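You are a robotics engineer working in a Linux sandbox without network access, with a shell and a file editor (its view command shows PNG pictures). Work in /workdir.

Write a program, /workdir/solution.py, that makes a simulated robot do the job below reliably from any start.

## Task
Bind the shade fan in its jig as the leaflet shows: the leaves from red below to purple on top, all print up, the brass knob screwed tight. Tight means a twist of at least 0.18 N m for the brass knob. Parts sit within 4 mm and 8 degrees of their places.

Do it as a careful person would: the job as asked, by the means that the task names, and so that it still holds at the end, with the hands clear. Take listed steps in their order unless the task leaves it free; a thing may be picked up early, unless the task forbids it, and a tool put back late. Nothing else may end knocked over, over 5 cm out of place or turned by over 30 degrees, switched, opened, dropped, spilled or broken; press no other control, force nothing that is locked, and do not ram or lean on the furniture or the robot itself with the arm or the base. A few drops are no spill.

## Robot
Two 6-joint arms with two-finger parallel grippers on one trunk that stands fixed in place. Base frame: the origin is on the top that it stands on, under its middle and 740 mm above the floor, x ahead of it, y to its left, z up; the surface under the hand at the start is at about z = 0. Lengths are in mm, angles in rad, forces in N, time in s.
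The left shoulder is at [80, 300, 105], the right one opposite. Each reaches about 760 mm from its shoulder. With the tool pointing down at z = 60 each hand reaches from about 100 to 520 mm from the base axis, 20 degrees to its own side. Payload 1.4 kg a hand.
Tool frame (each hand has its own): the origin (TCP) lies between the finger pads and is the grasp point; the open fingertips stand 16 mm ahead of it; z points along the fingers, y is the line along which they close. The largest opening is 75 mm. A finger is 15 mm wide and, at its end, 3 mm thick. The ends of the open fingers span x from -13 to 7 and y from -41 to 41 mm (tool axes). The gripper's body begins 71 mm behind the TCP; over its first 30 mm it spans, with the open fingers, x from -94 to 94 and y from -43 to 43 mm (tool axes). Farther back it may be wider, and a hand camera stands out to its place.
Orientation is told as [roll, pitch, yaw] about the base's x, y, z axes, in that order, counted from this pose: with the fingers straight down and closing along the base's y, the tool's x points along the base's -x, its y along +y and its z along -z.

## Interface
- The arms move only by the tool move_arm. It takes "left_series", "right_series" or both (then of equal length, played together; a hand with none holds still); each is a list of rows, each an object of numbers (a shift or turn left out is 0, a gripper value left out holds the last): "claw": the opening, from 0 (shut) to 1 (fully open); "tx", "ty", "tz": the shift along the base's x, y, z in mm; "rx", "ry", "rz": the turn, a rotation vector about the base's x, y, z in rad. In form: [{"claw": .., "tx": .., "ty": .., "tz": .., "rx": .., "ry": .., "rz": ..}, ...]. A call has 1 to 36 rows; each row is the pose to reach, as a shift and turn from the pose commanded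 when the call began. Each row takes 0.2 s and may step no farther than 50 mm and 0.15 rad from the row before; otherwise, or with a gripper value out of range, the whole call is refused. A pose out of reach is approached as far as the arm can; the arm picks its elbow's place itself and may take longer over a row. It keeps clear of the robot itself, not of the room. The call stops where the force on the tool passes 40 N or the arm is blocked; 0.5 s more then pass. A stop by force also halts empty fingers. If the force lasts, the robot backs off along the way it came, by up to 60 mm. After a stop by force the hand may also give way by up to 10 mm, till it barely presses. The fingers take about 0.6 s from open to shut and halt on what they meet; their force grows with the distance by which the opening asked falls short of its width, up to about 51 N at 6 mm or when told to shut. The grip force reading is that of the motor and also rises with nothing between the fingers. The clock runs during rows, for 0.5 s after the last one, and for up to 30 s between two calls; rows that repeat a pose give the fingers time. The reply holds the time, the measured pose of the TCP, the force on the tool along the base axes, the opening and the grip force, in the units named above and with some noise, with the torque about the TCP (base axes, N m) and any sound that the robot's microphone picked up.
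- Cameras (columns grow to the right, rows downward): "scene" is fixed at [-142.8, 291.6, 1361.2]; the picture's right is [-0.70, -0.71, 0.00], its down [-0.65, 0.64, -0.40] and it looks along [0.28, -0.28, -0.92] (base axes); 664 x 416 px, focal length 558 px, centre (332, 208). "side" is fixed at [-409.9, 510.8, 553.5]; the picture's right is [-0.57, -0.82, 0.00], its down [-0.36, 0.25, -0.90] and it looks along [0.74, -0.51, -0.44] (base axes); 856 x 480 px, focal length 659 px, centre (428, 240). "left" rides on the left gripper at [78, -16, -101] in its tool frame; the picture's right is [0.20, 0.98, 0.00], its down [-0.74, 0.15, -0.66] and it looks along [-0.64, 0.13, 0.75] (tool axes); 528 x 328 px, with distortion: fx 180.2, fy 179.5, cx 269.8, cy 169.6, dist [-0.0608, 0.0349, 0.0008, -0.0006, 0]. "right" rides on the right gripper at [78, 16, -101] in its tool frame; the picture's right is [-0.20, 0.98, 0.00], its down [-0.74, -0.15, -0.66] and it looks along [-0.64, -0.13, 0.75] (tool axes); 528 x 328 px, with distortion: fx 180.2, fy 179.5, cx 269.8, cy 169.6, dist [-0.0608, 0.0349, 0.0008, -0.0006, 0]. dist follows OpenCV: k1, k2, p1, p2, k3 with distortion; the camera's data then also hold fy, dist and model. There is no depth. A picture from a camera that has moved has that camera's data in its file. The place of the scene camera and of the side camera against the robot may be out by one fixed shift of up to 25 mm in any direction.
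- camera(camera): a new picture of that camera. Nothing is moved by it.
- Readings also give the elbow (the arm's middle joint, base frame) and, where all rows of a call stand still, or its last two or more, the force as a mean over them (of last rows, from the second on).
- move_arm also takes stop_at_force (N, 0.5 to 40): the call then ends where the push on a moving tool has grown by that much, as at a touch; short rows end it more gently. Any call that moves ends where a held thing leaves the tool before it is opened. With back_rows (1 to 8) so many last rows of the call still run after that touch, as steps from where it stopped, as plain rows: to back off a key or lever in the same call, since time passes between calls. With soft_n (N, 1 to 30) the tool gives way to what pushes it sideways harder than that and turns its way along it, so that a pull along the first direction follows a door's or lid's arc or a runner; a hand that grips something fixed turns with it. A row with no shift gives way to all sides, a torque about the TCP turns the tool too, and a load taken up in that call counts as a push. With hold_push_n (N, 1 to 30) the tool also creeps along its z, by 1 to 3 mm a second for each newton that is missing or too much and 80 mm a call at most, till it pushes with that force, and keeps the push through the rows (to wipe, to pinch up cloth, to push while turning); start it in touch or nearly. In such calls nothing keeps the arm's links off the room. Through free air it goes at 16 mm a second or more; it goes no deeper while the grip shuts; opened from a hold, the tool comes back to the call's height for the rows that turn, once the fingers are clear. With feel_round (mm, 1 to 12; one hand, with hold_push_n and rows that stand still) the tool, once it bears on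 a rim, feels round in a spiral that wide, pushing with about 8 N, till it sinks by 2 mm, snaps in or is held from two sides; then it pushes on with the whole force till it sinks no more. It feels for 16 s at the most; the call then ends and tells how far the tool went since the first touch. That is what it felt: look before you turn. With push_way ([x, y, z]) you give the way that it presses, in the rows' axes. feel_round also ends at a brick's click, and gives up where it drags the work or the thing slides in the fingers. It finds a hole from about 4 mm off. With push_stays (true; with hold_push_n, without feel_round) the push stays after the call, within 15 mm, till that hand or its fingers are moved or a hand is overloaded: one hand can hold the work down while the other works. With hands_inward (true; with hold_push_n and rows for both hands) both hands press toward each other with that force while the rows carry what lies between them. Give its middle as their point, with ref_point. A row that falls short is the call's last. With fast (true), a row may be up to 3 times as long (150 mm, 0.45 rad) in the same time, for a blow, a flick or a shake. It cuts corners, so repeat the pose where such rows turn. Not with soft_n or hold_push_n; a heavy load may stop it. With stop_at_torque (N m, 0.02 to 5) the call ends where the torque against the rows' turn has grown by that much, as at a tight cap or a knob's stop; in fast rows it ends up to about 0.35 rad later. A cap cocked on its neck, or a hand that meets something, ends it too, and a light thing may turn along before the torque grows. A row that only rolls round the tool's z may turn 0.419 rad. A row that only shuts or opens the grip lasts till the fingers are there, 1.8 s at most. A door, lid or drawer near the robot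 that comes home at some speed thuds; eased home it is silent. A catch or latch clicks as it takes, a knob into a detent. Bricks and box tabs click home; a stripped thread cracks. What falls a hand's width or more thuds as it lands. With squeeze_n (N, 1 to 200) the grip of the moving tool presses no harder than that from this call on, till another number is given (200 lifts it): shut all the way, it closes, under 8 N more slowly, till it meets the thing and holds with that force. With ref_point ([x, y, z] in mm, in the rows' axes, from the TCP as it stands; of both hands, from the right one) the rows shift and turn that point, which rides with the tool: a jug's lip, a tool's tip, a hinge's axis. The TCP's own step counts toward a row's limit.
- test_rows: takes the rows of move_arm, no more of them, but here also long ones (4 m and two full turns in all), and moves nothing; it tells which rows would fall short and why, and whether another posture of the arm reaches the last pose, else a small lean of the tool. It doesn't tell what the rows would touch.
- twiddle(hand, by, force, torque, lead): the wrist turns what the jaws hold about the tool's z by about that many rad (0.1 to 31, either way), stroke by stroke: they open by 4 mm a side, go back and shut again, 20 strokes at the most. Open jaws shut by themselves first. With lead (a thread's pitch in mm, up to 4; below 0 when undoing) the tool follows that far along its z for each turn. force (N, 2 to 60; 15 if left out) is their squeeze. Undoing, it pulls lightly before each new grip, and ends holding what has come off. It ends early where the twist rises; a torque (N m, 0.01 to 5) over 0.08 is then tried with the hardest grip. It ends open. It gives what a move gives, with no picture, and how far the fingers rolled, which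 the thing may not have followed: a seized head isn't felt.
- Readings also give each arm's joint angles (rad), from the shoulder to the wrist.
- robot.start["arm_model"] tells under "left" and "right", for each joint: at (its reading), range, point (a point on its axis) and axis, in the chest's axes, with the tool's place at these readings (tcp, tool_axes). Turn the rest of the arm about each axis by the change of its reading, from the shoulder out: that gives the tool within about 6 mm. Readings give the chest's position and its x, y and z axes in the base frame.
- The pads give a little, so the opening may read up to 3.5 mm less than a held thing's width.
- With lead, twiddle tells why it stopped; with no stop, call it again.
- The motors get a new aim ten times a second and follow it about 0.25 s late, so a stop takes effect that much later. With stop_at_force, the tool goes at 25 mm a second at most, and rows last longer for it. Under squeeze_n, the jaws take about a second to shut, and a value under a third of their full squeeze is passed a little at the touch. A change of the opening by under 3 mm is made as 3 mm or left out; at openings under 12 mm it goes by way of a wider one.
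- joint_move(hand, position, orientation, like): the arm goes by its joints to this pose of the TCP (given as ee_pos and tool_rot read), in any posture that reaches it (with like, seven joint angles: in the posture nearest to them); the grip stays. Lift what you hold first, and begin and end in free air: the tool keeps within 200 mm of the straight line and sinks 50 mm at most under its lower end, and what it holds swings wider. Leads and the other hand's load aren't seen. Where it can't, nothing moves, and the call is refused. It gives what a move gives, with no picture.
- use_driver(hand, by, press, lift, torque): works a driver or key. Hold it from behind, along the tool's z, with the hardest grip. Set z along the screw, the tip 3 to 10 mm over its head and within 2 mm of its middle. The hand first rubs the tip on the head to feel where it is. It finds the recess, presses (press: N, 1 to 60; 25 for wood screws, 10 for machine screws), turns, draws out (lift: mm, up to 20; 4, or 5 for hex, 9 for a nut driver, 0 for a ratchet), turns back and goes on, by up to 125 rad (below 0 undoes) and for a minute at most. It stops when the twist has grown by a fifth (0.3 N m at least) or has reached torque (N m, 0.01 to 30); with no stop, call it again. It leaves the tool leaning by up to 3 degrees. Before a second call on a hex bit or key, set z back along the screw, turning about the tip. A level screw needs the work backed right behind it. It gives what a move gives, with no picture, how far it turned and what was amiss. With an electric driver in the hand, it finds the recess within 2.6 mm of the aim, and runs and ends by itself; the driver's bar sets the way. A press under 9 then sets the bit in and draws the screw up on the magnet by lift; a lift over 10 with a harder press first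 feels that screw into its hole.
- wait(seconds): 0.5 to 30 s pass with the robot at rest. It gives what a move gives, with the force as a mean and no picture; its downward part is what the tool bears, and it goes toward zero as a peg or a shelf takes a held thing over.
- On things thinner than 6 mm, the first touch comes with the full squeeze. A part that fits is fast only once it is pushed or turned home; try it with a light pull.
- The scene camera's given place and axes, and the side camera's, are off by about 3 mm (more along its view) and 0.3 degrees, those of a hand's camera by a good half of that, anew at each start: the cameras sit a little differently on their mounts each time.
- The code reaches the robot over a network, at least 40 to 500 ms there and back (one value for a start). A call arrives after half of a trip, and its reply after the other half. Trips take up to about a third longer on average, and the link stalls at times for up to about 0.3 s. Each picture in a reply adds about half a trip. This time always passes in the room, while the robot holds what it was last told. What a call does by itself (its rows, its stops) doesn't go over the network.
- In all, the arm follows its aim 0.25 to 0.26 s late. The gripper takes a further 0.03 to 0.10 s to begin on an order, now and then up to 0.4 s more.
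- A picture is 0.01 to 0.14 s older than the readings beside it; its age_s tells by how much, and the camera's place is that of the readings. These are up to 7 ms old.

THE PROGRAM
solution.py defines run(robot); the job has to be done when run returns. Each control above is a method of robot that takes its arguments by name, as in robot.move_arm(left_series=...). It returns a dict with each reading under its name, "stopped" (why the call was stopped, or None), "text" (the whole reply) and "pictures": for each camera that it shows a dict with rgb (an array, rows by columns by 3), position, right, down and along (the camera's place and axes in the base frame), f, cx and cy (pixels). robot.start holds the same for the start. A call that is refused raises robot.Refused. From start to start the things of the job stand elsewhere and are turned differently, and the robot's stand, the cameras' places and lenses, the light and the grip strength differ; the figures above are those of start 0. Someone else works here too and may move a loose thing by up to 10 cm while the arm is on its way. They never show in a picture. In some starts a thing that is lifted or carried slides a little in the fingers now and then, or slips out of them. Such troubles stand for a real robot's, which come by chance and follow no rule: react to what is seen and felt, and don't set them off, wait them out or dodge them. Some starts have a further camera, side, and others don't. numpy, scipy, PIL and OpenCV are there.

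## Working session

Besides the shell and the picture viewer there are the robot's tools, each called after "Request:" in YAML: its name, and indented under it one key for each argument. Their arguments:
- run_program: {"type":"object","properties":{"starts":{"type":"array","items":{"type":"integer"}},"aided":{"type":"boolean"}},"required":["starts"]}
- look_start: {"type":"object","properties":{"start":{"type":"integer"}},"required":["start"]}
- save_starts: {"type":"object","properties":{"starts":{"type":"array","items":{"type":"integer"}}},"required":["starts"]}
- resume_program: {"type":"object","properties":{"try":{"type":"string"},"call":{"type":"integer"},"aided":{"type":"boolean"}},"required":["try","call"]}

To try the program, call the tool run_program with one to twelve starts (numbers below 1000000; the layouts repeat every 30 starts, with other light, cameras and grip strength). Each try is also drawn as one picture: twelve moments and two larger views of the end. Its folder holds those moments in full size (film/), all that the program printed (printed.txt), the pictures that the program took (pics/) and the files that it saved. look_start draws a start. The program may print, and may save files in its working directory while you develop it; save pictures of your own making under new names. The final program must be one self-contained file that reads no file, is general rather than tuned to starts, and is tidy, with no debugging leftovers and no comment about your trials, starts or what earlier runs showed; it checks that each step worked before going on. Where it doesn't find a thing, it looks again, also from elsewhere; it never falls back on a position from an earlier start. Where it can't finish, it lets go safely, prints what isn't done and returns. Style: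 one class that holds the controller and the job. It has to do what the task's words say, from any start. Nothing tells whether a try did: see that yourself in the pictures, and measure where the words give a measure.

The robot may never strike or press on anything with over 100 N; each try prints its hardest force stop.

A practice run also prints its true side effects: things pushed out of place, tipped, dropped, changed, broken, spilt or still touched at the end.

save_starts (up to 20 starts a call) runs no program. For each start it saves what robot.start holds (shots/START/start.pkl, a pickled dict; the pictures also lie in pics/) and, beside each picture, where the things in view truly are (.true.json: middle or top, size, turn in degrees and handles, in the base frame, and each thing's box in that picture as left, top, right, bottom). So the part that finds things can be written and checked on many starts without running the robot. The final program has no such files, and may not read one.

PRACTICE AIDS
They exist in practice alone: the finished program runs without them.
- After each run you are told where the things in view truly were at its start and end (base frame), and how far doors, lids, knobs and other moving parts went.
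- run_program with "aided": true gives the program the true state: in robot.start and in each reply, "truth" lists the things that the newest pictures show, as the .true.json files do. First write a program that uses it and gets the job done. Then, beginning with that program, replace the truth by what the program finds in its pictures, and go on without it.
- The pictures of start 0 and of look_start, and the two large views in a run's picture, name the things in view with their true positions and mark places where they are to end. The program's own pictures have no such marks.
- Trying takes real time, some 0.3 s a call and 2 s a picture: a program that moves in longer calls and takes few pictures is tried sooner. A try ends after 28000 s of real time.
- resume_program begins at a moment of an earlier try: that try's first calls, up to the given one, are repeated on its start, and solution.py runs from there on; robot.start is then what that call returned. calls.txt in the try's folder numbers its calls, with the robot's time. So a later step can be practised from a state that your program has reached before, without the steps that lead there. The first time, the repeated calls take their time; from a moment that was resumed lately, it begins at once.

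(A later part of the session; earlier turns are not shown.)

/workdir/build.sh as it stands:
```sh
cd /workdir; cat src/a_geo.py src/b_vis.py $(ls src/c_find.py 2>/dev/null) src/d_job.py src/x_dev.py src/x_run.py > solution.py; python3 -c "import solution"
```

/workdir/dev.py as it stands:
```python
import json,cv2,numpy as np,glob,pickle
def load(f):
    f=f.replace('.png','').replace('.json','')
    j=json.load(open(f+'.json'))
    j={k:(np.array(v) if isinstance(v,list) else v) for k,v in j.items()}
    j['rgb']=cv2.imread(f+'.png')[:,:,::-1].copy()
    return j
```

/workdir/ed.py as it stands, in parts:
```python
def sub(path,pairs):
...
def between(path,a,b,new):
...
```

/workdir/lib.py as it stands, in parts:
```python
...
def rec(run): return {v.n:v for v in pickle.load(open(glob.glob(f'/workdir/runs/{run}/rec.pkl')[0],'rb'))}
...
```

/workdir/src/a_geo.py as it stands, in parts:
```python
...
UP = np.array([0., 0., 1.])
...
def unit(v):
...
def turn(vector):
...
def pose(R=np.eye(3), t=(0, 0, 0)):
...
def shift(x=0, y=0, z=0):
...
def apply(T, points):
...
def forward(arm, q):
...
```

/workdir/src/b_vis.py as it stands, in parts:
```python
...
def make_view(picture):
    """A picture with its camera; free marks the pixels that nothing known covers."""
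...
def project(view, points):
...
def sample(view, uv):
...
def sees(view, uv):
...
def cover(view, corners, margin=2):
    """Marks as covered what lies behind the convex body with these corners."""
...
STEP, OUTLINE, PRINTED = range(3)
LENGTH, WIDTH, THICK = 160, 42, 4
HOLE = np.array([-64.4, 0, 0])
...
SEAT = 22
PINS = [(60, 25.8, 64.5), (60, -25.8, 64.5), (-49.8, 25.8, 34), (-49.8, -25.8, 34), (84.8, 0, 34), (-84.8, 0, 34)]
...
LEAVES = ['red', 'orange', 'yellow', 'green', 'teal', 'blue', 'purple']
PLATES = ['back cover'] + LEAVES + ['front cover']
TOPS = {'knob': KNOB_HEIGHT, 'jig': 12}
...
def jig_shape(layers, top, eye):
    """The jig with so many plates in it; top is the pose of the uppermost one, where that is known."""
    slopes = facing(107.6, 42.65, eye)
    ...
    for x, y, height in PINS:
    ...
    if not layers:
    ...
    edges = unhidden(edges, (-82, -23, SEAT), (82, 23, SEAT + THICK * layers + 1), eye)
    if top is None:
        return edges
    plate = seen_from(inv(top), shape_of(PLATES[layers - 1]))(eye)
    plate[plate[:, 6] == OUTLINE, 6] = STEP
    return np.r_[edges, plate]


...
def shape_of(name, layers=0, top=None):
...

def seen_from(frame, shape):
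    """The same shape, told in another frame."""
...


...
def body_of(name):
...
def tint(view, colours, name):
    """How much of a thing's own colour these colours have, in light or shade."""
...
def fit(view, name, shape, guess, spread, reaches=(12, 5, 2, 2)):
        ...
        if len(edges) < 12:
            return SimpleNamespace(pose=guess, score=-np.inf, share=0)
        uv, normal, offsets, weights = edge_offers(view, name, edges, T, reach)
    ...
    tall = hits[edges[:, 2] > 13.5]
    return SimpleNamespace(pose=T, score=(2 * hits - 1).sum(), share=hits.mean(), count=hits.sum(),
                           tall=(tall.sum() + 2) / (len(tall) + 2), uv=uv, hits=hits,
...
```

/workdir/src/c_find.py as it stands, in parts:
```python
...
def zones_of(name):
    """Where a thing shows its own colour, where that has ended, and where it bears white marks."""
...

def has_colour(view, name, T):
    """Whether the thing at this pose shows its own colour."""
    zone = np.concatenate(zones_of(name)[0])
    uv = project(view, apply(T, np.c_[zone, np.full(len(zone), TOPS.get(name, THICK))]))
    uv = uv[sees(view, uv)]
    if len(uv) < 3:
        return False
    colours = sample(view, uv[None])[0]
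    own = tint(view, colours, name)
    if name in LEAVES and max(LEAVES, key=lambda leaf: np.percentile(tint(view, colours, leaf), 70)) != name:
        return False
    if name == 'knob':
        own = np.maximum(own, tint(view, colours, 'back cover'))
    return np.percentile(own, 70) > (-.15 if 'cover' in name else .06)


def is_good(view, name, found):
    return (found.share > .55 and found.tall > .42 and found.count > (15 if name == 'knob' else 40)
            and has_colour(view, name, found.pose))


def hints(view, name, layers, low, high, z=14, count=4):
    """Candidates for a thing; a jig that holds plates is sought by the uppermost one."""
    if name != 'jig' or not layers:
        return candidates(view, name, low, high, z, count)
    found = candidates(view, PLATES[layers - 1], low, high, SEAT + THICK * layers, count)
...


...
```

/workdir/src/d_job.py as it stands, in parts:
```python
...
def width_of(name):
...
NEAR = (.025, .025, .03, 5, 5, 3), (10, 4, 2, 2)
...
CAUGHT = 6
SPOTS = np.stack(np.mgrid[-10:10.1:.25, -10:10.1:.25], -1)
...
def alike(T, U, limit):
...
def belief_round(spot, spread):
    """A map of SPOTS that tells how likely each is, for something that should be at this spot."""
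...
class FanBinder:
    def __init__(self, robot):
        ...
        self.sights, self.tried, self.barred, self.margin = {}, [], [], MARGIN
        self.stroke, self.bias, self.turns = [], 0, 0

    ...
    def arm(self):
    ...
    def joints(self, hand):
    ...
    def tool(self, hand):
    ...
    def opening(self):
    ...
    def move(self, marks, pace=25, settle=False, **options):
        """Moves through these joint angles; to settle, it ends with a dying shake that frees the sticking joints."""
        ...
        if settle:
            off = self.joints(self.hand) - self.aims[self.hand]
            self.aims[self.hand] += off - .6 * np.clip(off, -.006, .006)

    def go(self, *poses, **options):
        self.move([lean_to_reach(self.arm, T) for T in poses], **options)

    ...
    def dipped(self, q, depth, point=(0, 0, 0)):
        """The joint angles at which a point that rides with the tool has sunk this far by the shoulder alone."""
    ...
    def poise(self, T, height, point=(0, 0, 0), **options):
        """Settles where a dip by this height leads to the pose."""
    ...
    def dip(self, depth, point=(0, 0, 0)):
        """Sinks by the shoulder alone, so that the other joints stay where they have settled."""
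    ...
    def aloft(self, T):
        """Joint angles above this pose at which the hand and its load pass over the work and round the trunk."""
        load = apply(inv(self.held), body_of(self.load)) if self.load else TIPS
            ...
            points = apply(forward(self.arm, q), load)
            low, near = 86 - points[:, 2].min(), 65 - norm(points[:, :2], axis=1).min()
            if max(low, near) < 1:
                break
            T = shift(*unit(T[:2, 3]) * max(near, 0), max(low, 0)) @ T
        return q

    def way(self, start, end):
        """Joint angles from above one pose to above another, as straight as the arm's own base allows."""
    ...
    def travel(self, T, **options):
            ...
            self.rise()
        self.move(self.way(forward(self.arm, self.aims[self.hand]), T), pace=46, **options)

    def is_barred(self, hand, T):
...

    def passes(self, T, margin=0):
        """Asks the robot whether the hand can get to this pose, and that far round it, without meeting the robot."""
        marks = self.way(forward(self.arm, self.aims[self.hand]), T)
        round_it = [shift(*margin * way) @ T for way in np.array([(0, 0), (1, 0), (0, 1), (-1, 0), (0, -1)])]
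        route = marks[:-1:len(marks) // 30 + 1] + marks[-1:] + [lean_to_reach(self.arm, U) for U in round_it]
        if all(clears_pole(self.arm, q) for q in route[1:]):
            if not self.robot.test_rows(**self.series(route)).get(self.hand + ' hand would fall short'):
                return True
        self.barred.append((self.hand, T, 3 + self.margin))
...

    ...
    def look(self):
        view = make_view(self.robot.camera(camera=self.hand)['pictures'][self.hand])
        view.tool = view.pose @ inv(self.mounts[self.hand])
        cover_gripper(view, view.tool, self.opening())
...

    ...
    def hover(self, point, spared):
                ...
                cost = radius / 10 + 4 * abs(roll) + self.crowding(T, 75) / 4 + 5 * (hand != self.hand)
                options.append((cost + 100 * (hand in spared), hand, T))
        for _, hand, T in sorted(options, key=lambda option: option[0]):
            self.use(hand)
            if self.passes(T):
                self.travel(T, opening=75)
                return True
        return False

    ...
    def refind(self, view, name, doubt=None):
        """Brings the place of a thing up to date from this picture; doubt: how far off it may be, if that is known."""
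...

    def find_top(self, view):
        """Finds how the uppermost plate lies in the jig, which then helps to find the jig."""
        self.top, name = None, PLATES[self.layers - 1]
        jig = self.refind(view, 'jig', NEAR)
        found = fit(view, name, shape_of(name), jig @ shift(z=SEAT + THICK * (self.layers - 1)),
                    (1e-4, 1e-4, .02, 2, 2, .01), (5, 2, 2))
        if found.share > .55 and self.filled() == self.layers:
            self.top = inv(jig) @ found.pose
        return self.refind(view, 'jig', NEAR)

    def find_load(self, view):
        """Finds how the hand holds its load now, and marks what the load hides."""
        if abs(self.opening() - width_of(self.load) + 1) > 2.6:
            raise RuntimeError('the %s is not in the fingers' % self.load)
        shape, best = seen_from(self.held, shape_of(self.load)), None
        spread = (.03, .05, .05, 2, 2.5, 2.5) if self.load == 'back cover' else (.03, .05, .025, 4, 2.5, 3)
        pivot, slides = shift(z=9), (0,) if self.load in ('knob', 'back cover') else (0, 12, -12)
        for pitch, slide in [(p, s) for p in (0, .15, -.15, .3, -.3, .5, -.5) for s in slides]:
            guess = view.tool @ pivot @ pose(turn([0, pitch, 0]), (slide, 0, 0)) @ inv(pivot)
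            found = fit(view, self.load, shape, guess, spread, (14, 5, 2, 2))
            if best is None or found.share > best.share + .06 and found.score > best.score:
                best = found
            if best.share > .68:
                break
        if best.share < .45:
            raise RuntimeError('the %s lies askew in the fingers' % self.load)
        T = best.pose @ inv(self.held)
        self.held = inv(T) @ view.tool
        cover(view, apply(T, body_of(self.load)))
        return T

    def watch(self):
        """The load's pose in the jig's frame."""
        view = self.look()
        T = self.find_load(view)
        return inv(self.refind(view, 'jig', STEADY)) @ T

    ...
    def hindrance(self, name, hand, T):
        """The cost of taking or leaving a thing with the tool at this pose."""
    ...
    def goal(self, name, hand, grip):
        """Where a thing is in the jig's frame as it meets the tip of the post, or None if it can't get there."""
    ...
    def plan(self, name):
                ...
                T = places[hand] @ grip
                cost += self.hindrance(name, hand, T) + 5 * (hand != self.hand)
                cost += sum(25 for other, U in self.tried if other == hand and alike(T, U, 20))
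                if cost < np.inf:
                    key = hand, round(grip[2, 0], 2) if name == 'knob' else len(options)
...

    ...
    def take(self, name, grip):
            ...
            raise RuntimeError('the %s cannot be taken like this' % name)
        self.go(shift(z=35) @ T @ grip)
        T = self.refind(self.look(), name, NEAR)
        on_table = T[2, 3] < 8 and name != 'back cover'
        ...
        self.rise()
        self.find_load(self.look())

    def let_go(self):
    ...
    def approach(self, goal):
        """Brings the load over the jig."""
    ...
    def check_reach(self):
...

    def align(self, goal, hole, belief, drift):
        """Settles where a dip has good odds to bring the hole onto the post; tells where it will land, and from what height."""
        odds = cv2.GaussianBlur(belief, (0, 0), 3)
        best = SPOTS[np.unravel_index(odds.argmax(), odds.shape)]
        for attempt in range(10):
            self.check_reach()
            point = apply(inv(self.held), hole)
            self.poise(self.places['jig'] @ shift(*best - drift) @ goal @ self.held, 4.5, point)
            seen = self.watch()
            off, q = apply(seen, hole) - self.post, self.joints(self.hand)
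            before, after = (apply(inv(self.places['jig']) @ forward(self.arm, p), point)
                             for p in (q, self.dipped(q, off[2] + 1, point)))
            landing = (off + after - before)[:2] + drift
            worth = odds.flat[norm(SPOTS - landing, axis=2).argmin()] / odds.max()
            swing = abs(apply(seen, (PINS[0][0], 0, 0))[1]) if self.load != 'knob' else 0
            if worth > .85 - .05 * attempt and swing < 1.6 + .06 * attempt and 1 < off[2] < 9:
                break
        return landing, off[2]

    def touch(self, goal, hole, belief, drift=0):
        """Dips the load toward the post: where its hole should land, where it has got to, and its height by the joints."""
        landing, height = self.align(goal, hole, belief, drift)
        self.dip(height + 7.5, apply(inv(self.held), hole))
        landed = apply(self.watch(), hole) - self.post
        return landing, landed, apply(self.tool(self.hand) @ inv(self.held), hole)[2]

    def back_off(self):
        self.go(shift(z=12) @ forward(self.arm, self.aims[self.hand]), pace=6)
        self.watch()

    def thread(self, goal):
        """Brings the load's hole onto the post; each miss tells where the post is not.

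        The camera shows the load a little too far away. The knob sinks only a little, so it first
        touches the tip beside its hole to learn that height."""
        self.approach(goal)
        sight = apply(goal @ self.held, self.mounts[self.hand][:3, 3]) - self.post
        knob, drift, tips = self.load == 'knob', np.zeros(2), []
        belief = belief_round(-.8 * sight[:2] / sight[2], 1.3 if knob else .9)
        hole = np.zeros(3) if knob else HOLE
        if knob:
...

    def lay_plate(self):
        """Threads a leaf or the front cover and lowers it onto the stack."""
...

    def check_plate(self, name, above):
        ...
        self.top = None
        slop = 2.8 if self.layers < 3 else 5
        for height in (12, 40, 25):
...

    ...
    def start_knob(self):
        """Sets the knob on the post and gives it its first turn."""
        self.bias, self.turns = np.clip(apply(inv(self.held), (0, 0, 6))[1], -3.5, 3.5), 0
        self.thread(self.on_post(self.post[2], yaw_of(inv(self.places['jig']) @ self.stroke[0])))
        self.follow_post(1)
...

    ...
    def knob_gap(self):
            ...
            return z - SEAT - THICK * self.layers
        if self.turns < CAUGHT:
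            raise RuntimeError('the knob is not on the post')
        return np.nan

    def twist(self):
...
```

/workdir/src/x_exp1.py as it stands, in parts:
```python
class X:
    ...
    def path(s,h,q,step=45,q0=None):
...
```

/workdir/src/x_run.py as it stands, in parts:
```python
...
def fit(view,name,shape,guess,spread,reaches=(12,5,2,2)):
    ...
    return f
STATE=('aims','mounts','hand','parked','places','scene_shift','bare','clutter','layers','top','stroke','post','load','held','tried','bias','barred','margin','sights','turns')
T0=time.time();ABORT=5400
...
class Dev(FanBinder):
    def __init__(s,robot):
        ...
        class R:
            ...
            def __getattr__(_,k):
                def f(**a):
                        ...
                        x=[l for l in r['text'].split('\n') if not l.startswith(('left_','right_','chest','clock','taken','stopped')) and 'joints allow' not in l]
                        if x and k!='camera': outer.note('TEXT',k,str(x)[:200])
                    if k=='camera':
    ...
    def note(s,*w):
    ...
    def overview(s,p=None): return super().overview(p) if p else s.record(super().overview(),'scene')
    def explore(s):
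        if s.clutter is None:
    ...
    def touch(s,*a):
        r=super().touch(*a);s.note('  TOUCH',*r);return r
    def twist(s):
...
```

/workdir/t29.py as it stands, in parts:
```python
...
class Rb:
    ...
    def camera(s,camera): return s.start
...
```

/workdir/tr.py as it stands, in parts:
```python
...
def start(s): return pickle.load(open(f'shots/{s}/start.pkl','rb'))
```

```bash
cd /workdir && cat > t38.py <<'E'
from lib import *
import re,sys
N=[];A=[]
for run in sorted(sum([[os.path.basename(p) for p in glob.glob(f'runs/{a}*')] for a in sys.argv[1:]],[])):
    try: D={d['n']:d for d in pickle.load(open(f'runs/{run}/rec.pkl','rb'))}
    except Exception: continue
    T=[]
    for l in open(f'runs/{run}/log.txt'):
        if 'BEGIN' in l: T=[]
        if ' watch ' in l and 'TROUBLE' not in l: n=int(l.split()[0]);d=D[n]
        if 'TOUCH' in l:
            m=re.search(r'TOUCH \[(.*?)\] \[(.*?)\] (\S+)',l);T.append(np.array(m[2].split(),float))
        if 'THREADED' in l and 'knob' not in l and T:
            J=[f for f in d['fits'] if f['name']=='jig'][-1]
            s=apply(inv(J['pose']),d['pose'][:3,3])-(-64.4,0,67);u=unit(s[:2]);w=np.array([-u[1],u[0]]);sl=norm(s[:2])/s[2]
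            N.append(len(T));A.append((sl,T[-1][:2]@u,T[-1][:2]@w,T[-1][2],len(T)))
            if len(T)>1: print(run[:3],run[9:],l.split()[3][:3],'slope %.2f'%sl,'missz',[t[2].item() for t in T[:-1]],'pred %.1f'%(np.median([t[2] for t in T[:-1]])*sl),'final along %.1f across %.1f z %.1f'%(T[-1][:2]@u,T[-1][:2]@w,T[-1][2]),[(round(t[:2]@u,1).item(),round(t[:2]@w,1).item()) for t in T[:-1]])
print(np.bincount(N));A=np.array(A)
for lo,hi in ((0,.5),(.5,1),(1,2)):
    X=A[(A[:,0]>lo)&(A[:,0]<=hi)];print(lo,hi,len(X),X.mean(0).round(2).tolist(),X.std(0).round(2).tolist(),X[:,3].max())
E
python3 t38.py 021 020 019 018 2>&1 | cut -c1-220
```

```text
018 15 fro slope 0.15 missz [-1.6] pred -0.2 final along 0.1 across -0.6 z -9.7 [(-5.0, 0.3)]
018 3 fro slope 1.27 missz [-0.9] pred -1.1 final along 0.4 across 0.4 z -6.5 [(-3.2, -0.2)]
018 4 red slope 0.74 missz [-0.5] pred -0.4 final along 0.1 across 0.6 z -4.3 [(-1.5, 0.8)]
018 4 fro slope 0.67 missz [-2.8, -2.7, -2.4] pred -1.8 final along 3.2 across -1.3 z -5.9 [(-0.6, 0.4), (-1.2, -0.0), (0.5, -0.2)]
021 1 yel slope 1.32 missz [-0.1] pred -0.1 final along -1.4 across -0.9 z -7.9 [(-1.3, -0.3)]
021 1 blu slope 1.35 missz [-1.4] pred -1.9 final along -0.3 across -1.1 z -7.9 [(-0.9, -1.1)]
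021 1 pur slope 1.29 missz [-1.8] pred -2.3 final along -1.0 across 0.1 z -6.6 [(-1.3, -0.9)]
021 10 gre slope 0.72 missz [-2.1, -1.8, -2.9, -3.4] pred -1.8 final along -0.3 across -0.1 z -5.6 [(-0.8, -0.4), (0.7, -0.1), (-0.8, -0.6), (0.7, 0.6)]
021 12 red slope 0.75 missz [-1.1] pred -0.8 final along -0.9 across -0.3 z -4.3 [(-1.6, 1.0)]
021 12 gre slope 0.72 missz [-1.4] pred -1.0 final along -0.2 across 0.2 z -5.5 [(-0.1, 0.9)]
021 12 tea slope 1.38 missz [-0.9] pred -1.2 final along -0.2 across -0.8 z -7.5 [(-0.9, -0.0)]
021 13 fro slope 1.19 missz [-1.3] pred -1.5 final along 0.7 across -0.2 z -6.8 [(-1.3, 0.3)]
021 15 fro slope 0.15 missz [7.8] pred 1.2 final along 2.2 across -1.4 z 0.5 [(-3.2, 3.0)]
021 15 fro slope 0.17 missz [-3.1, -3.7] pred -0.6 final along 0.0 across -1.0 z -6.3 [(0.7, -0.1), (0.7, -1.0)]
021 18 blu slope 1.27 missz [-3.2] pred -4.1 final along -1.0 across -0.4 z -6.7 [(-1.5, -0.3)]
021 18 pur slope 1.27 missz [-1.7] pred -2.2 final along -0.8 across -0.2 z -7.4 [(-2.4, -0.3)]
021 26 fro slope 0.54 missz [-2.8, -1.2] pred -1.1 final along 2.3 across -0.5 z -5.7 [(-0.0, 0.3), (-1.5, 0.8)]
[ 0 91 13  2  1  1]
0 0.5 34 [0.25, -0.04, -0.43, -7.75, 1.12] [0.12, 0.84, 0.91, 1.83, 0.4] 0.5
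0.5 1 24 [0.72, 0.08, -0.33, -6.14, 1.5] [0.11, 1.38, 0.71, 1.51, 1.04] -4.1
1 2 48 [1.35, -0.48, -0.17, -7.71, 1.17] [0.17, 0.57, 0.77, 1.06, 0.37] -5.2
```

```bash
cd /workdir && awk '$1==9 || $1==21' runs/021_start12/log.txt | grep "fit back" | cut -c1-140; cat t26.py | head -30; grep -n "camera" runs/021_start12/calls.txt | head -2; python3 - <<'E'
import pickle
s=pickle.load(open('/workdir/shots/0/start.pkl','rb'));print(list(s))
E
grep -n "r\['text'\]" src/x_run.py | head -2
```

```text
9 42       fit back cover [454.2 -43.7  15.3   7.7   0.5 115.7] d [-1.3 -2.3  5.3  7.7  0.5  5.7] -13 0.46 0.39
9 42       fit back cover [449.4 -45.9  15.5  23.4   0.7 115.6] d [ 0.1  5.2 -0.5 15.7  0.2 -0.1] 112 0.79 0.34
9 42       fit back cover [454.4 -44.3  15.7  -7.1   1.1 -63.2] d [ 1.9  2.3  5.7 -7.1  1.1  6.8] -9 0.47 1.00
9 42       fit back cover [452.5 -45.5  15.2 -15.7   1.7 -62.8] d [ 0.2 -2.1 -0.8 -8.6  0.6  0.5] 11 0.54 1.00
9 42       fit back cover [454.2 -43.7  15.3   7.6   0.6 115.6] d [-23.2  -2.3   5.3   7.6   0.6   5.6] -13 0.46 0.40
9 42       fit back cover [449.4 -45.8  15.5  23.5   0.9 115.6] d [ 0.1  5.2 -0.5 15.9  0.3 -0.1] 112 0.79 0.35
9 42       fit back cover [451.4 -28.8  -3.3  -6.   -9.5 -71.4] d [  8.3   4.8 -13.3  -6.   -9.5  -1.4] -20 0.44 0.35
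9 42       fit back cover [457.7 -27.8  -6.1 -18.6  -7.  -68.8] d [  0.6   6.5  -2.3 -12.2   2.3   2.8] 78 0.75 1.00
9 42       fit back cover [444.2 -50.4  16.2   3.8  -0.8 116.8] d [17.9  9.4  6.2  3.8 -0.8  6.8] -41 0.39 0.39
9 42       fit back cover [442.9 -50.6  18.2   5.3  -1.4 117.3] d [ 0.4  1.3  1.9  1.5 -0.6  0.5] -39 0.40 0.36
9 42       fit back cover [469.9 -47.7  -9.2 -18.2   1.8 -62.6] d [-11.6  15.7 -19.2 -18.2   1.8   7.4] 54 0.64 0.16
9 42       fit back cover [470.2 -47.7  -9.5 -18.5   1.9 -62.5] d [ 0.1  0.3 -0.2 -0.2  0.1  0.2] 55 0.64 0.16
9 42       fit back cover [449.3 -45.8  15.6  23.5   1.  115.4] d [-1.5  4.3  4.7  9.3  2.3  5. ] 112 0.79 0.34
9 42       fit back cover [449.3 -45.8  15.6  23.6   1.  115.5] d [-0.   0.   0.   0.1  0.   0. ] 113 0.79 0.35
9 42       fit back cover [449.3 -46.   15.6 -23.5  -0.7 -64.4] d [ 1.7 -4.3  4.7 -9.3 -2.   5.3] 118 0.88 1.00
9 42       fit back cover [449.3 -46.   15.6 -23.6  -0.6 -64.3] d [ 0.  -0.   0.  -0.1  0.   0.1] 118 0.88 1.00
21 54       fit back cover [449.5 -46.   15.2  23.7   1.1 115.4] d [ 3.   4.6 -6.4 -0.1  1.9 -2. ] 125 0.81 0.40
21 54       fit back cover [449.4 -46.   15.3  23.7   1.2 115.3] d [ 0.   0.1  0.  -0.   0.1 -0.1] 125 0.81 0.41
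21 54       fit back cover [449.7 -46.3  15.2 -23.6  -0.4 -64.2] d [-2.6 -4.5 -6.5  0.2 -1.4 -1.4] 124 0.88 0.77
21 54       fit back cover [449.6 -46.3  15.2 -23.6  -0.5 -64.3] d [-0.  -0.   0.  -0.  -0.1 -0.1] 124 0.88 0.77
from lib import *
import sys,re
for run in sys.argv[1:]:
    D={d['n']:d for d in recs(run)}
    for l in open(f'runs/{run}/log.txt'):
        if 'PLAN back' in l: print(run,l.strip()[:90])
        if 'CHECK back' in l: print('     ',l.strip()[:120])
        m=re.search(r'  watch back cover \[(.*?)\] \[(.*?)\] held \[(.*?)\]',l)
        if not m: continue
        d=D[int(l.split()[0])];t=d['truth'];meas=np.array(m[2].split(),float)
        if 'back cover' not in t: continue
        k=t['back cover'];j=t['jig']
        off=turn(UP*-np.radians(j['yaw']))@(np.array(k['centre'])-j['centre'])+(0,0,32-22.5)
        M=pose(Rotation.from_euler('xyz',meas[3:],degrees=True).as_matrix(),meas[:3])
        c=apply(M,(0,0,22.5))-(0,0,22.5)
        print('   ',l.split()[0],'err',off-c,'z %.0f'%meas[2],'held',np.array(m[3].split(),float))
3:3 10.9 s camera
6:6 38.3 s camera
['stopped', 'text', 'clock', 'left_ee_pos', 'left_tool_rot', 'left_ft_force', 'left_moment', 'left_grip_width', 'left_finger_force', 'left_joint angles', 'left_elbow', 'right_ee_pos', 'right_tool_rot', 'right_ft_force', 'right_moment', 'right_grip_width', 'right_finger_force', 'right_joint angles', 'right_elbow', 'chest position', 'chest axes', 'pictures', 'arm_model']
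29:                        x=[l for l in r['text'].split('\n') if not l.startswith(('left_','right_','chest','clock','taken','stopped')) and 'joints allow' not in l]
```

```bash
cd /workdir && cp -r src old/src021b && cat > e1.py <<'E'
from ed import *
sub('src/b_vis.py',[
("score=(2 * hits - 1).sum(), share","score=(2 * hits - 1).sum() + len(tall) / 2, share"),
("""def seen_from(frame, shape):""","""def plain(shape):
    \"\"\"The same shape, without regard to the colour inside its outline.\"\"\"
    def edges_from(eye):
        edges = shape(eye)
        edges[edges[:, 6] == OUTLINE, 6] = STEP
        return edges
    return edges_from


def seen_from(frame, shape):"""),
("""    if top is None:
        return edges
    plate = seen_from(inv(top), shape_of(PLATES[layers - 1]))(eye)
    plate[plate[:, 6] == OUTLINE, 6] = STEP
    return np.r_[edges, plate]
""","""    return edges if top is None else np.r_[edges, seen_from(inv(top), plain(shape_of(PLATES[layers - 1])))(eye)]
"""),
])
between('src/c_find.py','def has_colour','def hints','''def has_colour(view, name, T):
    """Whether the thing at this pose shows its own colour."""
    zone = np.concatenate(zones_of(name)[0])
    uv = project(view, apply(T, np.c_[zone, np.full(len(zone), TOPS.get(name, THICK))]))
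    uv = uv[sees(view, uv)]
    if len(uv) < 3:
        return False
    colours = sample(view, uv[None])[0]
    own = tint(view, colours, name)
    if name in LEAVES and max(LEAVES, key=lambda leaf: np.percentile(tint(view, colours, leaf), 70)) != name:
        return False
    if name == 'knob':
        return .27 < np.median(own) < .42
    return np.percentile(own, 70) > (-.15 if 'cover' in name else .06)


def is_good(view, name, found):
    """Whether a fit can be trusted; a knob that glints has to be told by its outline alone."""
    if name == 'knob':
        return found.count > 15 and found.share > (.58 if has_colour(view, name, found.pose) else .82)
    return (found.share > .55 and found.count > 40 and found.tall > (.42 if name == 'jig' else .3)
            and has_colour(view, name, found.pose))


''')
sub('src/b_vis.py',[("return SimpleNamespace(pose=guess, score=-np.inf, share=0)","return SimpleNamespace(pose=guess, score=-np.inf, share=0, count=0)")])
sub('src/d_job.py',[
("""            off = self.joints(self.hand) - self.aims[self.hand]
            self.aims[self.hand] += off - .6 * np.clip(off, -.006, .006)
""","""            off = self.joints(self.hand) - self.aims[self.hand]
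            if abs(off).max() > .06:
                raise RuntimeError('something holds the hand back')
            self.aims[self.hand] += off - .6 * np.clip(off, -.006, .006)
"""),
("""            low, near = 86 - points[:, 2].min(), 65 - norm(points[:, :2], axis=1).min()
            if max(low, near) < 1:
                break
            T = shift(*unit(T[:2, 3]) * max(near, 0), max(low, 0)) @ T
        return q
""","""            push = np.r_[0, 0, max(0, 86 - points[:, 2].min())]
            for centre, room in ((np.zeros(2), 65), (self.arm.base, 85)):
                push[:2] += unit(T[:2, 3] - centre) * max(0, room - norm(points[:, :2] - centre, axis=1).min())
            if norm(push) < 1:
                break
            T = shift(*push) @ T
        return q
"""),
("pass over the work and round the trunk.","pass over the work and round the robot."),
("""        self.move(self.way(forward(self.arm, self.aims[self.hand]), T), pace=46, **options)
""","""        marks = self.way(forward(self.arm, self.aims[self.hand]), T)
        self.move(marks, pace=46, **options)
        if abs(self.joints(self.hand) - marks[-1]).max() > .03:
            self.aims[self.hand] = self.joints(self.hand)
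            self.move(marks[-1:])
"""),
("""        view = make_view(self.robot.camera(camera=self.hand)['pictures'][self.hand])
""","""        self.now = self.robot.camera(camera=self.hand)
        view = make_view(self.now['pictures'][self.hand])
"""),
("""\"\"\"Brings a hand's camera over this point, if any can get there; spared hands come last.\"\"\"""",
 """\"\"\"Brings a hand's camera over this point, in a new way each time if it can; spared hands come last.\"\"\""""),
("""                options.append((cost + 100 * (hand in spared), hand, T))
""","""                options.append((cost + 100 * (hand in spared) + 4 * self.tries(hand, T, 30), hand, T))
"""),
("""                self.travel(T, opening=75)
                return True
""","""                self.tried.append((hand, T))
                self.travel(T, opening=75)
                return True
"""),
("""    def passes(self, T, margin=0):""","""    def tries(self, hand, T, limit):
        \"\"\"How often this hand has been at about this pose for the thing in hand.\"\"\"
        return sum(other == hand and alike(T, U, limit) for other, U in self.tried)

    def passes(self, T, margin=0):"""),
("""                cost += self.hindrance(name, hand, T) + 5 * (hand != self.hand)
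                cost += sum(25 for other, U in self.tried if other == hand and alike(T, U, 20))
""","""                cost += self.hindrance(name, hand, T) + 5 * (hand != self.hand) + 25 * self.tries(hand, T, 20)
"""),
("""        self.go(shift(z=35) @ T @ grip)
""","""        across = (T @ grip)[:3, 1]
        self.go(shift(*35 * unit(UP - across * across[2])) @ T @ grip)
"""),
("""                self.find_load(self.look())
                self.go(shift(z=25)""","""                self.find_load(self.look(), 0)
                self.go(shift(z=25)"""),
("slop = 2.8 if self.layers < 3 else 5","slop = 2.8 if self.layers == 2 else 4.5 if self.layers == 1 else 5.5"),
("< 12\n","< self.leeway\n"),
("""        if self.turns < CAUGHT:
            raise RuntimeError('the knob is not on the post')
""","""        if self.turns < CAUGHT:
            self.leeway /= 2
            raise RuntimeError('the knob is not on the post')
"""),
("self.stroke, self.bias, self.turns = [], 0, 0","self.stroke, self.bias, self.turns, self.leeway = [], 0, 0, 12"),
("""self.bias, self.turns = np.clip(apply(inv(self.held), (0, 0, 6))[1], -3.5, 3.5), 0
""","""self.bias, self.turns, self.leeway = np.clip(apply(inv(self.held), (0, 0, 6))[1], -3.5, 3.5), 0, 12
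"""),
])
between('src/d_job.py','    def find_top','    def watch','''    def find_top(self, view):
        """Finds how the uppermost plate lies in the jig, which then helps to find the jig."""
        self.top, name = None, PLATES[self.layers - 1]
        for doubt in (NEAR, None):
            jig = self.refind(view, 'jig', doubt)
            found = fit(view, name, shape_of(name), jig @ shift(z=SEAT + THICK * (self.layers - 1)),
                        (1e-4, 1e-4, .02, 2, 2, .01), (5, 2, 2))
            if found.share > .55:
                self.top = inv(jig) @ found.pose
                break
        return self.refind(view, 'jig', NEAR)

    def find_load(self, view, least=.45):
        """Finds how the hand holds its load now, and marks what the load hides. A slip has to show clearly."""
        if abs(self.opening() - width_of(self.load) + 1) > 2.6:
            raise RuntimeError('the %s is not in the fingers' % self.load)
        shape = seen_from(self.held, shape_of(self.load))
        shape = plain(shape) if 'cover' in self.load else shape
        best = fit(view, self.load, shape, view.tool, (.004, .03, .004, 1, .3, .7), (4, 2, 2))
        spread = (.03, .05, .05, 2, 2.5, 2.5) if self.load == 'back cover' else (.03, .05, .025, 4, 2.5, 3)
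        pivot, slides = shift(z=9), (0,) if self.load in ('knob', 'back cover') else (0, 12, -12)
        for pitch, slide in [(p, s) for p in (0, .15, -.15, .3, -.3, .5, -.5) for s in slides]:
            guess = view.tool @ pivot @ pose(turn([0, pitch, 0]), (slide, 0, 0)) @ inv(pivot)
            found = fit(view, self.load, shape, guess, spread, (14, 5, 2, 2))
            if found.share > best.share + .06 and found.score > best.score:
                best = found
            if best.share > .68:
                break
        if best.share < least:
            raise RuntimeError('the %s lies askew in the fingers' % self.load)
        T = best.pose @ inv(self.held)
        self.held = inv(T) @ view.tool
        cover(view, apply(T, body_of(self.load)))
        return T

''')
between('src/d_job.py','    def align','    def lay_plate','''    def align(self, goal, hole, belief, drift):
        """Settles where a dip has good odds to bring the hole onto the post; tells where it will land, and from what height."""
        odds = cv2.GaussianBlur(belief, (0, 0), 3)
        best = SPOTS[np.unravel_index(odds.argmax(), odds.shape)]
        for attempt in range(10):
            self.check_reach()
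            point = apply(inv(self.held), hole)
            self.poise(self.places['jig'] @ shift(*best - drift) @ goal @ self.held, 4.5, point)
            seen = self.watch()
            off, q = apply(seen, hole) - (*self.post[:2], goal[2, 3]), self.joints(self.hand)
            before, after = (apply(inv(self.places['jig']) @ forward(self.arm, p), point)
                             for p in (q, self.dipped(q, off[2] + 1, point)))
            landing = (off + after - before)[:2] + drift
            worth = odds.flat[norm(SPOTS - landing, axis=2).argmin()] / odds.max()
            swing = abs(apply(seen, (PINS[0][0], 0, 0))[1]) if self.load != 'knob' else 0
            if worth > .85 - .05 * attempt and swing < 1.6 + .06 * attempt and 1 < off[2] < 9:
                break
        return landing, off[2]

    def touch(self, goal, hole, belief, drift=0):
        """Dips the load toward the post; tells where its hole should land, and where it has got to."""
        landing, height = self.align(goal, hole, belief, drift)
        self.dip(height + 7.5, apply(inv(self.held), hole))
        return landing, apply(self.watch(), hole) - self.post

    def back_off(self):
        self.go(shift(z=12) @ forward(self.arm, self.aims[self.hand]), pace=6)
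        self.watch()

    def thread(self, goal):
        """Brings the load's hole onto the post; each miss tells where the post is not.

        The knob sinks only a little, and the camera tells its distance poorly. So it first touches the
        tip beside its hole, to learn how high that is by the joints and how high it seems."""
        self.approach(goal)
        sight = apply(goal @ self.held, self.mounts[self.hand][:3, 3]) - self.post
        knob, slant = self.load == 'knob', sight[:2] / sight[2]
        hole = np.zeros(3) if knob else HOLE
        seems, heights, drift, odds = [-.8], [], np.zeros(2), 1
        if knob:
            seems.append(self.touch(shift(z=1.5) @ goal, hole, belief_round(7 * (goal @ self.held)[:2, 1], 2.5))[1][2])
            heights.append(self.tool(self.hand)[2, 3])
            self.back_off()
        for _ in range(20 if knob else 12):
            error = np.clip(np.median(seems), -4, 4)
            belief = odds * (belief_round(.8 * error * slant, 1.3) if knob else belief_round(-.4 * slant, 1))
            landing, landed = self.touch(shift(z=np.clip(seems[-1], 0, 4) * knob) @ goal, hole, belief, drift)
            height = self.tool(self.hand)[2, 3]
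            if (height < np.percentile(heights, 75) - 1.5) if knob else (landed[2] < min(error, -.8) - 2.5):
                return shift(*landed[:2]) @ goal
            seems.append(landed[2])
            heights.append(height)
            odds = odds * (1 - .85 / (1 + np.exp((norm(SPOTS - landed[:2], axis=2) - 1.1) / .25)))
            drift = np.clip(drift + .4 * (landed[:2] - landing), -1.5, 1.5)
            self.back_off()
        raise RuntimeError('the %s does not go onto the post' % self.load)

''')
sub('src/x_run.py',[("'sights','turns')","'sights','turns','leeway')"),
("s.note('  TOUCH',*r)","s.note('  TOUCH',*r,float(s.tool(s.hand)[2,3]))"),
("    def explore(s):","""    def move(s,marks,*a,**k):
        was=marks[-1];super().move(marks,*a,**k);off=s.joints(s.hand)-was
        if abs(off).max()>.025: s.note('   OFF',(off*1e3).round(),'settle' if k.get('settle') else '',[f.name for f in traceback.extract_stack()][-4:-1])
    def explore(s):"""),
("if x and k!='camera': outer","x=[l for l in x if not l.startswith('stops so far')]\n                        if x and k!='camera': outer")])
E
python3 e1.py && sh build.sh && python3 -c "import solution" && grep -n "def find_load" -A3 src/x_run.py; cat ed.py | head -20
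```

```text
def sub(path,pairs):
    s=open(path).read()
    for a,b in pairs:
        assert s.count(a)==1,(path,a[:60],s.count(a))
        s=s.replace(a,b)
    open(path,'w').write(s)
def between(path,a,b,new):
    s=open(path).read();i=s.index(a);j=s.index(b,i) if b else len(s)
    open(path,'w').write(s[:i]+new+s[j:])
```

```bash
cd /workdir && cat > e2.py <<'E'
from ed import *
sub('src/d_job.py',[
("""        self.dip(height + 7.5, apply(inv(self.held), hole))
""","""        self.dip(height + goal[2, 3] - self.post[2] + 7.5, apply(inv(self.held), hole))
""")])
E
python3 e2.py && sh build.sh && python3 -c "import solution"
```

```text
(no output)
```

Request:
run_program:
  starts: [3,6,8,11,14,16,17,19,20,21,22,23]
  aided: true

```text
start 3: the program crashed; ended at 0 s after 0 calls; force stops 0; side effects: none; picture: runs/022_start3/film.png
truly, at the start (base frame, mm): binding jig middle [229.0, -180.0, 32.0], turned 159.0 degrees; back cover middle [448.0, -237.0, 29.0], turned -112.0 degrees; red shade leaf middle [415.0, 33.0, 16.0], turned -83.0 degrees; orange shade leaf middle [349.0, -389.0, 16.0], turned -93.0 degrees; yellow shade leaf middle [202.0, -378.0, 16.0], turned -92.0 degrees; green shade leaf middle [342.0, 23.0, 16.0], turned -81.0 degrees; teal shade leaf middle [195.0, 3.0, 16.0], turned -80.0 degrees; blue shade leaf middle [275.0, -383.0, 16.0], turned -97.0 degrees; purple shade leaf middle [423.0, -395.0, 16.0], turned -95.0 degrees; front cover middle [268.0, 13.0, 16.0], turned -84.0 degrees; brass knob middle [256.0, -560.0, 7.0], turned 151.0 degrees; leaf rest middle [312.0, -386.0, 7.0], turned -94.0 degrees; cover rest middle [414.0, -158.0, 7.0], turned -94.0 degrees; tape cuttings box middle [575.0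, 235.0, 35.0], turned -90.0 degrees; leaflet middle [619.0, -212.0, 133.0], turned -90.0 degrees; leaf rest middle [305.0, 18.0, 7.0], turned -82.0 degrees
truly, at the end (base frame, mm): binding jig middle [229.0, -180.0, 32.0], turned 159.0 degrees; back cover middle [448.0, -237.0, 29.0], turned -112.0 degrees; red shade leaf middle [415.0, 33.0, 16.0], turned -83.0 degrees; orange shade leaf middle [349.0, -389.0, 16.0], turned -93.0 degrees; yellow shade leaf middle [202.0, -378.0, 16.0], turned -92.0 degrees; green shade leaf middle [342.0, 23.0, 16.0], turned -81.0 degrees; teal shade leaf middle [195.0, 3.0, 16.0], turned -80.0 degrees; blue shade leaf middle [275.0, -383.0, 16.0], turned -97.0 degrees; purple shade leaf middle [423.0, -395.0, 16.0], turned -95.0 degrees; front cover middle [268.0, 13.0, 16.0], turned -84.0 degrees; brass knob middle [256.0, -560.0, 7.0], turned 151.0 degrees; leaf rest middle [312.0, -386.0, 7.0], turned -94.0 degrees; cover rest middle [414.0, -158.0, 7.0], turned -94.0 degrees; tape cuttings box middle [575.0, 235.0, 35.0], turned -90.0 degrees; leaflet middle [619.0, -212.0, 133.0], turned -90.0 degrees; leaf rest middle [305.0, 18.0, 7.0], turned -82.0 degrees
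layers 0 wall 0 cpu 1 [] 0
Traceback (most recent call last):
  File "solution.py", line 1620, in run
    try: s.run()
         ~~~~~^^
  File "solution.py", line 1495, in run
    self.explore()
    ~~~~~~~~~~~~^^
  File "solution.py", line 1573, in explore
    super().explore();s.note('PLACES',s.scene_shift[:2,3],{k:tuple(np.round(six(T)[[0,1,5]]).astype(int).tolist()) for k,T in s.places.items()})
    ~~~~~~~~~~~~~~~^^
  File "solution.py", line 871, in explore
    self.park()
    ~~~~~~~~~^^
  File "solution.py", line 829, in park
    self.travel(level(*(self.arm.base + (-30, side * 260)), CRUISE, side * 1.7) @ pose(DOWN))
    ~~~~~~~~~~~^^^^^^^^^^^^^^^^^^^^^^^^^^^^^^^^^^^^^^^^^^^^^^^^^^^^^^^^^^^^^^^^^^^^^^^^^^^^^^
  File "solution.py", line 788, in travel
    self.rise()
    ~~~~~~~~~^^
  File "solution.py", line 784, in rise
    self.move(marks + [self.aloft(T)])
                       ~~~~~~~~~~^^^
  File "solution.py", line 761, in aloft
    push[:2] += unit(T[:2, 3] - centre) * max(0, room - norm(points[:, :2] - centre, axis=1).min())
numpy._core._exceptions._UFuncOutputCastingError: Cannot cast ufunc 'add' output from dtype('float64') to dtype('int64') with casting rule 'same_kind'

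start 6: the program crashed; ended at 0 s after 0 calls; force stops 0; side effects: none; picture: runs/022_start6/film.png
truly, at the start (base frame, mm): binding jig middle [305.0, -120.0, 32.0], turned -90.0 degrees; back cover middle [466.0, -165.0, 22.0], turned 89.0 degrees; red shade leaf middle [373.0, 107.0, 16.0], turned -93.0 degrees; orange shade leaf middle [341.0, -393.0, 16.0], turned -71.0 degrees; yellow shade leaf middle [200.0, -438.0, 16.0], turned -70.0 degrees; green shade leaf middle [299.0, 110.0, 16.0], turned -91.0 degrees; teal shade leaf middle [151.0, 115.0, 16.0], turned -90.0 degrees; blue shade leaf middle [271.0, -416.0, 16.0], turned -75.0 degrees; purple shade leaf middle [412.0, -370.0, 16.0], turned -73.0 degrees; front cover middle [225.0, 113.0, 16.0], turned -94.0 degrees; brass knob middle [103.0, -100.0, 7.0], turned -116.0 degrees; leaf rest middle [306.0, -404.0, 7.0], turned -72.0 degrees; tape cuttings box middle [575.0, 335.0, 35.0], turned -90.0 degrees; cover rest middle [410.0, -120.0, 7.0], turned -90.0 degrees; leaf rest middle [262.0, 111.0, 7.0], turned -92.0 degrees; leaflet middle [614.0, -123.0, 133.0], turned -88.0 degrees
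truly, at the end (base frame, mm): binding jig middle [305.0, -120.0, 32.0], turned -90.0 degrees; back cover middle [466.0, -165.0, 22.0], turned 89.0 degrees; red shade leaf middle [373.0, 107.0, 16.0], turned -93.0 degrees; orange shade leaf middle [341.0, -393.0, 16.0], turned -71.0 degrees; yellow shade leaf middle [200.0, -438.0, 16.0], turned -70.0 degrees; green shade leaf middle [299.0, 110.0, 16.0], turned -91.0 degrees; teal shade leaf middle [151.0, 115.0, 16.0], turned -90.0 degrees; blue shade leaf middle [271.0, -416.0, 16.0], turned -75.0 degrees; purple shade leaf middle [412.0, -370.0, 16.0], turned -73.0 degrees; front cover middle [225.0, 113.0, 16.0], turned -94.0 degrees; brass knob middle [103.0, -100.0, 7.0], turned -116.0 degrees; leaf rest middle [306.0, -404.0, 7.0], turned -72.0 degrees; tape cuttings box middle [575.0, 335.0, 35.0], turned -90.0 degrees; cover rest middle [410.0, -120.0, 7.0], turned -90.0 degrees; leaf rest middle [262.0, 111.0, 7.0], turned -92.0 degrees; leaflet middle [614.0, -123.0, 133.0], turned -88.0 degrees
layers 0 wall 0 cpu 0 [] 0
Traceback (most recent call last):
  File "solution.py", line 1620, in run
    try: s.run()
         ~~~~~^^
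  File "solution.py", line 1495, in run
    self.explore()
    ~~~~~~~~~~~~^^
  File "solution.py", line 1573, in explore
    super().explore();s.note('PLACES',s.scene_shift[:2,3],{k:tuple(np.round(six(T)[[0,1,5]]).astype(int).tolist()) for k,T in s.places.items()})
    ~~~~~~~~~~~~~~~^^
  File "solution.py", line 871, in explore
    self.park()
    ~~~~~~~~~^^
  File "solution.py", line 829, in park
    self.travel(level(*(self.arm.base + (-30, side * 260)), CRUISE, side * 1.7) @ pose(DOWN))
    ~~~~~~~~~~~^^^^^^^^^^^^^^^^^^^^^^^^^^^^^^^^^^^^^^^^^^^^^^^^^^^^^^^^^^^^^^^^^^^^^^^^^^^^^^
  File "solution.py", line 789, in travel
    marks = self.way(forward(self.arm, self.aims[self.hand]), T)
  File "solution.py", line 769, in way
    ends = [self.aloft(start), self.aloft(end)]
            ~~~~~~~~~~^^^^^^^
  File "solution.py", line 761, in aloft
    push[:2] += unit(T[:2, 3] - centre) * max(0, room - norm(points[:, :2] - centre, axis=1).min())
numpy._core._exceptions._UFuncOutputCastingError: Cannot cast ufunc 'add' output from dtype('float64') to dtype('int64') with casting rule 'same_kind'

start 8: the program crashed; ended at 0 s after 0 calls; force stops 0; side effects: none; picture: runs/022_start8/film.png
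truly, at the start (base frame, mm): binding jig middle [305.0, -220.0, 32.0], turned -90.0 degrees; back cover middle [415.0, -291.0, 36.0], turned 66.0 degrees; red shade leaf middle [409.0, -15.0, 16.0], turned -103.0 degrees; orange shade leaf middle [320.0, -490.0, 16.0], turned -86.0 degrees; yellow shade leaf middle [172.0, -498.0, 16.0], turned -85.0 degrees; green shade leaf middle [337.0, 0.0, 16.0], turned -101.0 degrees; teal shade leaf middle [192.0, 30.0, 16.0], turned -100.0 degrees; blue shade leaf middle [246.0, -494.0, 16.0], turned -90.0 degrees; purple shade leaf middle [394.0, -486.0, 16.0], turned -88.0 degrees; front cover middle [264.0, 15.0, 16.0], turned -104.0 degrees; brass knob middle [454.0, -133.0, 7.0], turned -100.0 degrees; cover rest middle [406.0, -231.0, 7.0], turned -92.0 degrees; tape cuttings box middle [575.0, 235.0, 35.0], turned -90.0 degrees; leaflet middle [606.0, -238.0, 133.0], turned -89.0 degrees; leaf rest middle [283.0, -492.0, 7.0], turned -87.0 degrees; leaf rest middle [301.0, 8.0, 7.0], turned -102.0 degrees
truly, at the end (base frame, mm): binding jig middle [305.0, -220.0, 32.0], turned -90.0 degrees; back cover middle [415.0, -291.0, 36.0], turned 66.0 degrees; red shade leaf middle [409.0, -15.0, 16.0], turned -103.0 degrees; orange shade leaf middle [320.0, -490.0, 16.0], turned -86.0 degrees; yellow shade leaf middle [172.0, -498.0, 16.0], turned -85.0 degrees; green shade leaf middle [337.0, 0.0, 16.0], turned -101.0 degrees; teal shade leaf middle [192.0, 30.0, 16.0], turned -100.0 degrees; blue shade leaf middle [246.0, -494.0, 16.0], turned -90.0 degrees; purple shade leaf middle [394.0, -486.0, 16.0], turned -88.0 degrees; front cover middle [264.0, 15.0, 16.0], turned -104.0 degrees; brass knob middle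 [454.0, -133.0, 7.0], turned -100.0 degrees; cover rest middle [406.0, -231.0, 7.0], turned -92.0 degrees; tape cuttings box middle [575.0, 235.0, 35.0], turned -90.0 degrees; leaflet middle [606.0, -238.0, 133.0], turned -89.0 degrees; leaf rest middle [283.0, -492.0, 7.0], turned -87.0 degrees; leaf rest middle [301.0, 8.0, 7.0], turned -102.0 degrees
layers 0 wall 0 cpu 1 [] 0
Traceback (most recent call last):
  File "solution.py", line 1620, in run
    try: s.run()
         ~~~~~^^
  File "solution.py", line 1495, in run
    self.explore()
    ~~~~~~~~~~~~^^
  File "solution.py", line 1573, in explore
    super().explore();s.note('PLACES',s.scene_shift[:2,3],{k:tuple(np.round(six(T)[[0,1,5]]).astype(int).tolist()) for k,T in s.places.items()})
    ~~~~~~~~~~~~~~~^^
  File "solution.py", line 871, in explore
    self.park()
    ~~~~~~~~~^^
  File "solution.py", line 829, in park
    self.travel(level(*(self.arm.base + (-30, side * 260)), CRUISE, side * 1.7) @ pose(DOWN))
    ~~~~~~~~~~~^^^^^^^^^^^^^^^^^^^^^^^^^^^^^^^^^^^^^^^^^^^^^^^^^^^^^^^^^^^^^^^^^^^^^^^^^^^^^^
  File "solution.py", line 788, in travel
    self.rise()
    ~~~~~~~~~^^
  File "solution.py", line 784, in rise
    self.move(marks + [self.aloft(T)])
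                       ~~~~~~~~~~^^^
  File "solution.py", line 761, in aloft
    push[:2] += unit(T[:2, 3] - centre) * max(0, room - norm(points[:, :2] - centre, axis=1).min())
numpy._core._exceptions._UFuncOutputCastingError: Cannot cast ufunc 'add' output from dtype('float64') to dtype('int64') with casting rule 'same_kind'

start 11: the program crashed; ended at 0 s after 0 calls; force stops 0; side effects: none; picture: runs/022_start11/film.png
truly, at the start (base frame, mm): binding jig middle [305.0, -120.0, 32.0], turned -90.0 degrees; back cover middle [162.0, -52.0, 22.0], turned 68.0 degrees; red shade leaf middle [382.0, 123.0, 16.0], turned -93.0 degrees; orange shade leaf middle [356.0, -353.0, 16.0], turned -95.0 degrees; yellow shade leaf middle [209.0, -338.0, 16.0], turned -94.0 degrees; green shade leaf middle [308.0, 125.0, 16.0], turned -91.0 degrees; teal shade leaf middle [160.0, 130.0, 16.0], turned -90.0 degrees; blue shade leaf middle [282.0, -346.0, 16.0], turned -99.0 degrees; purple shade leaf middle [429.0, -361.0, 16.0], turned -97.0 degrees; front cover middle [234.0, 128.0, 16.0], turned -94.0 degrees; brass knob middle [194.0, -217.0, 7.0], turned -56.0 degrees; leaf rest middle [319.0, -349.0, 7.0], turned -96.0 degrees; tape cuttings box middle [575.0, 335.0, 35.0], turned -90.0 degrees; cover rest middle [410.0, -120.0, 7.0], turned -90.0 degrees; leaf rest middle [271.0, 127.0, 7.0], turned -92.0 degrees; leaflet middle [596.0, -135.0, 133.0], turned -86.0 degrees
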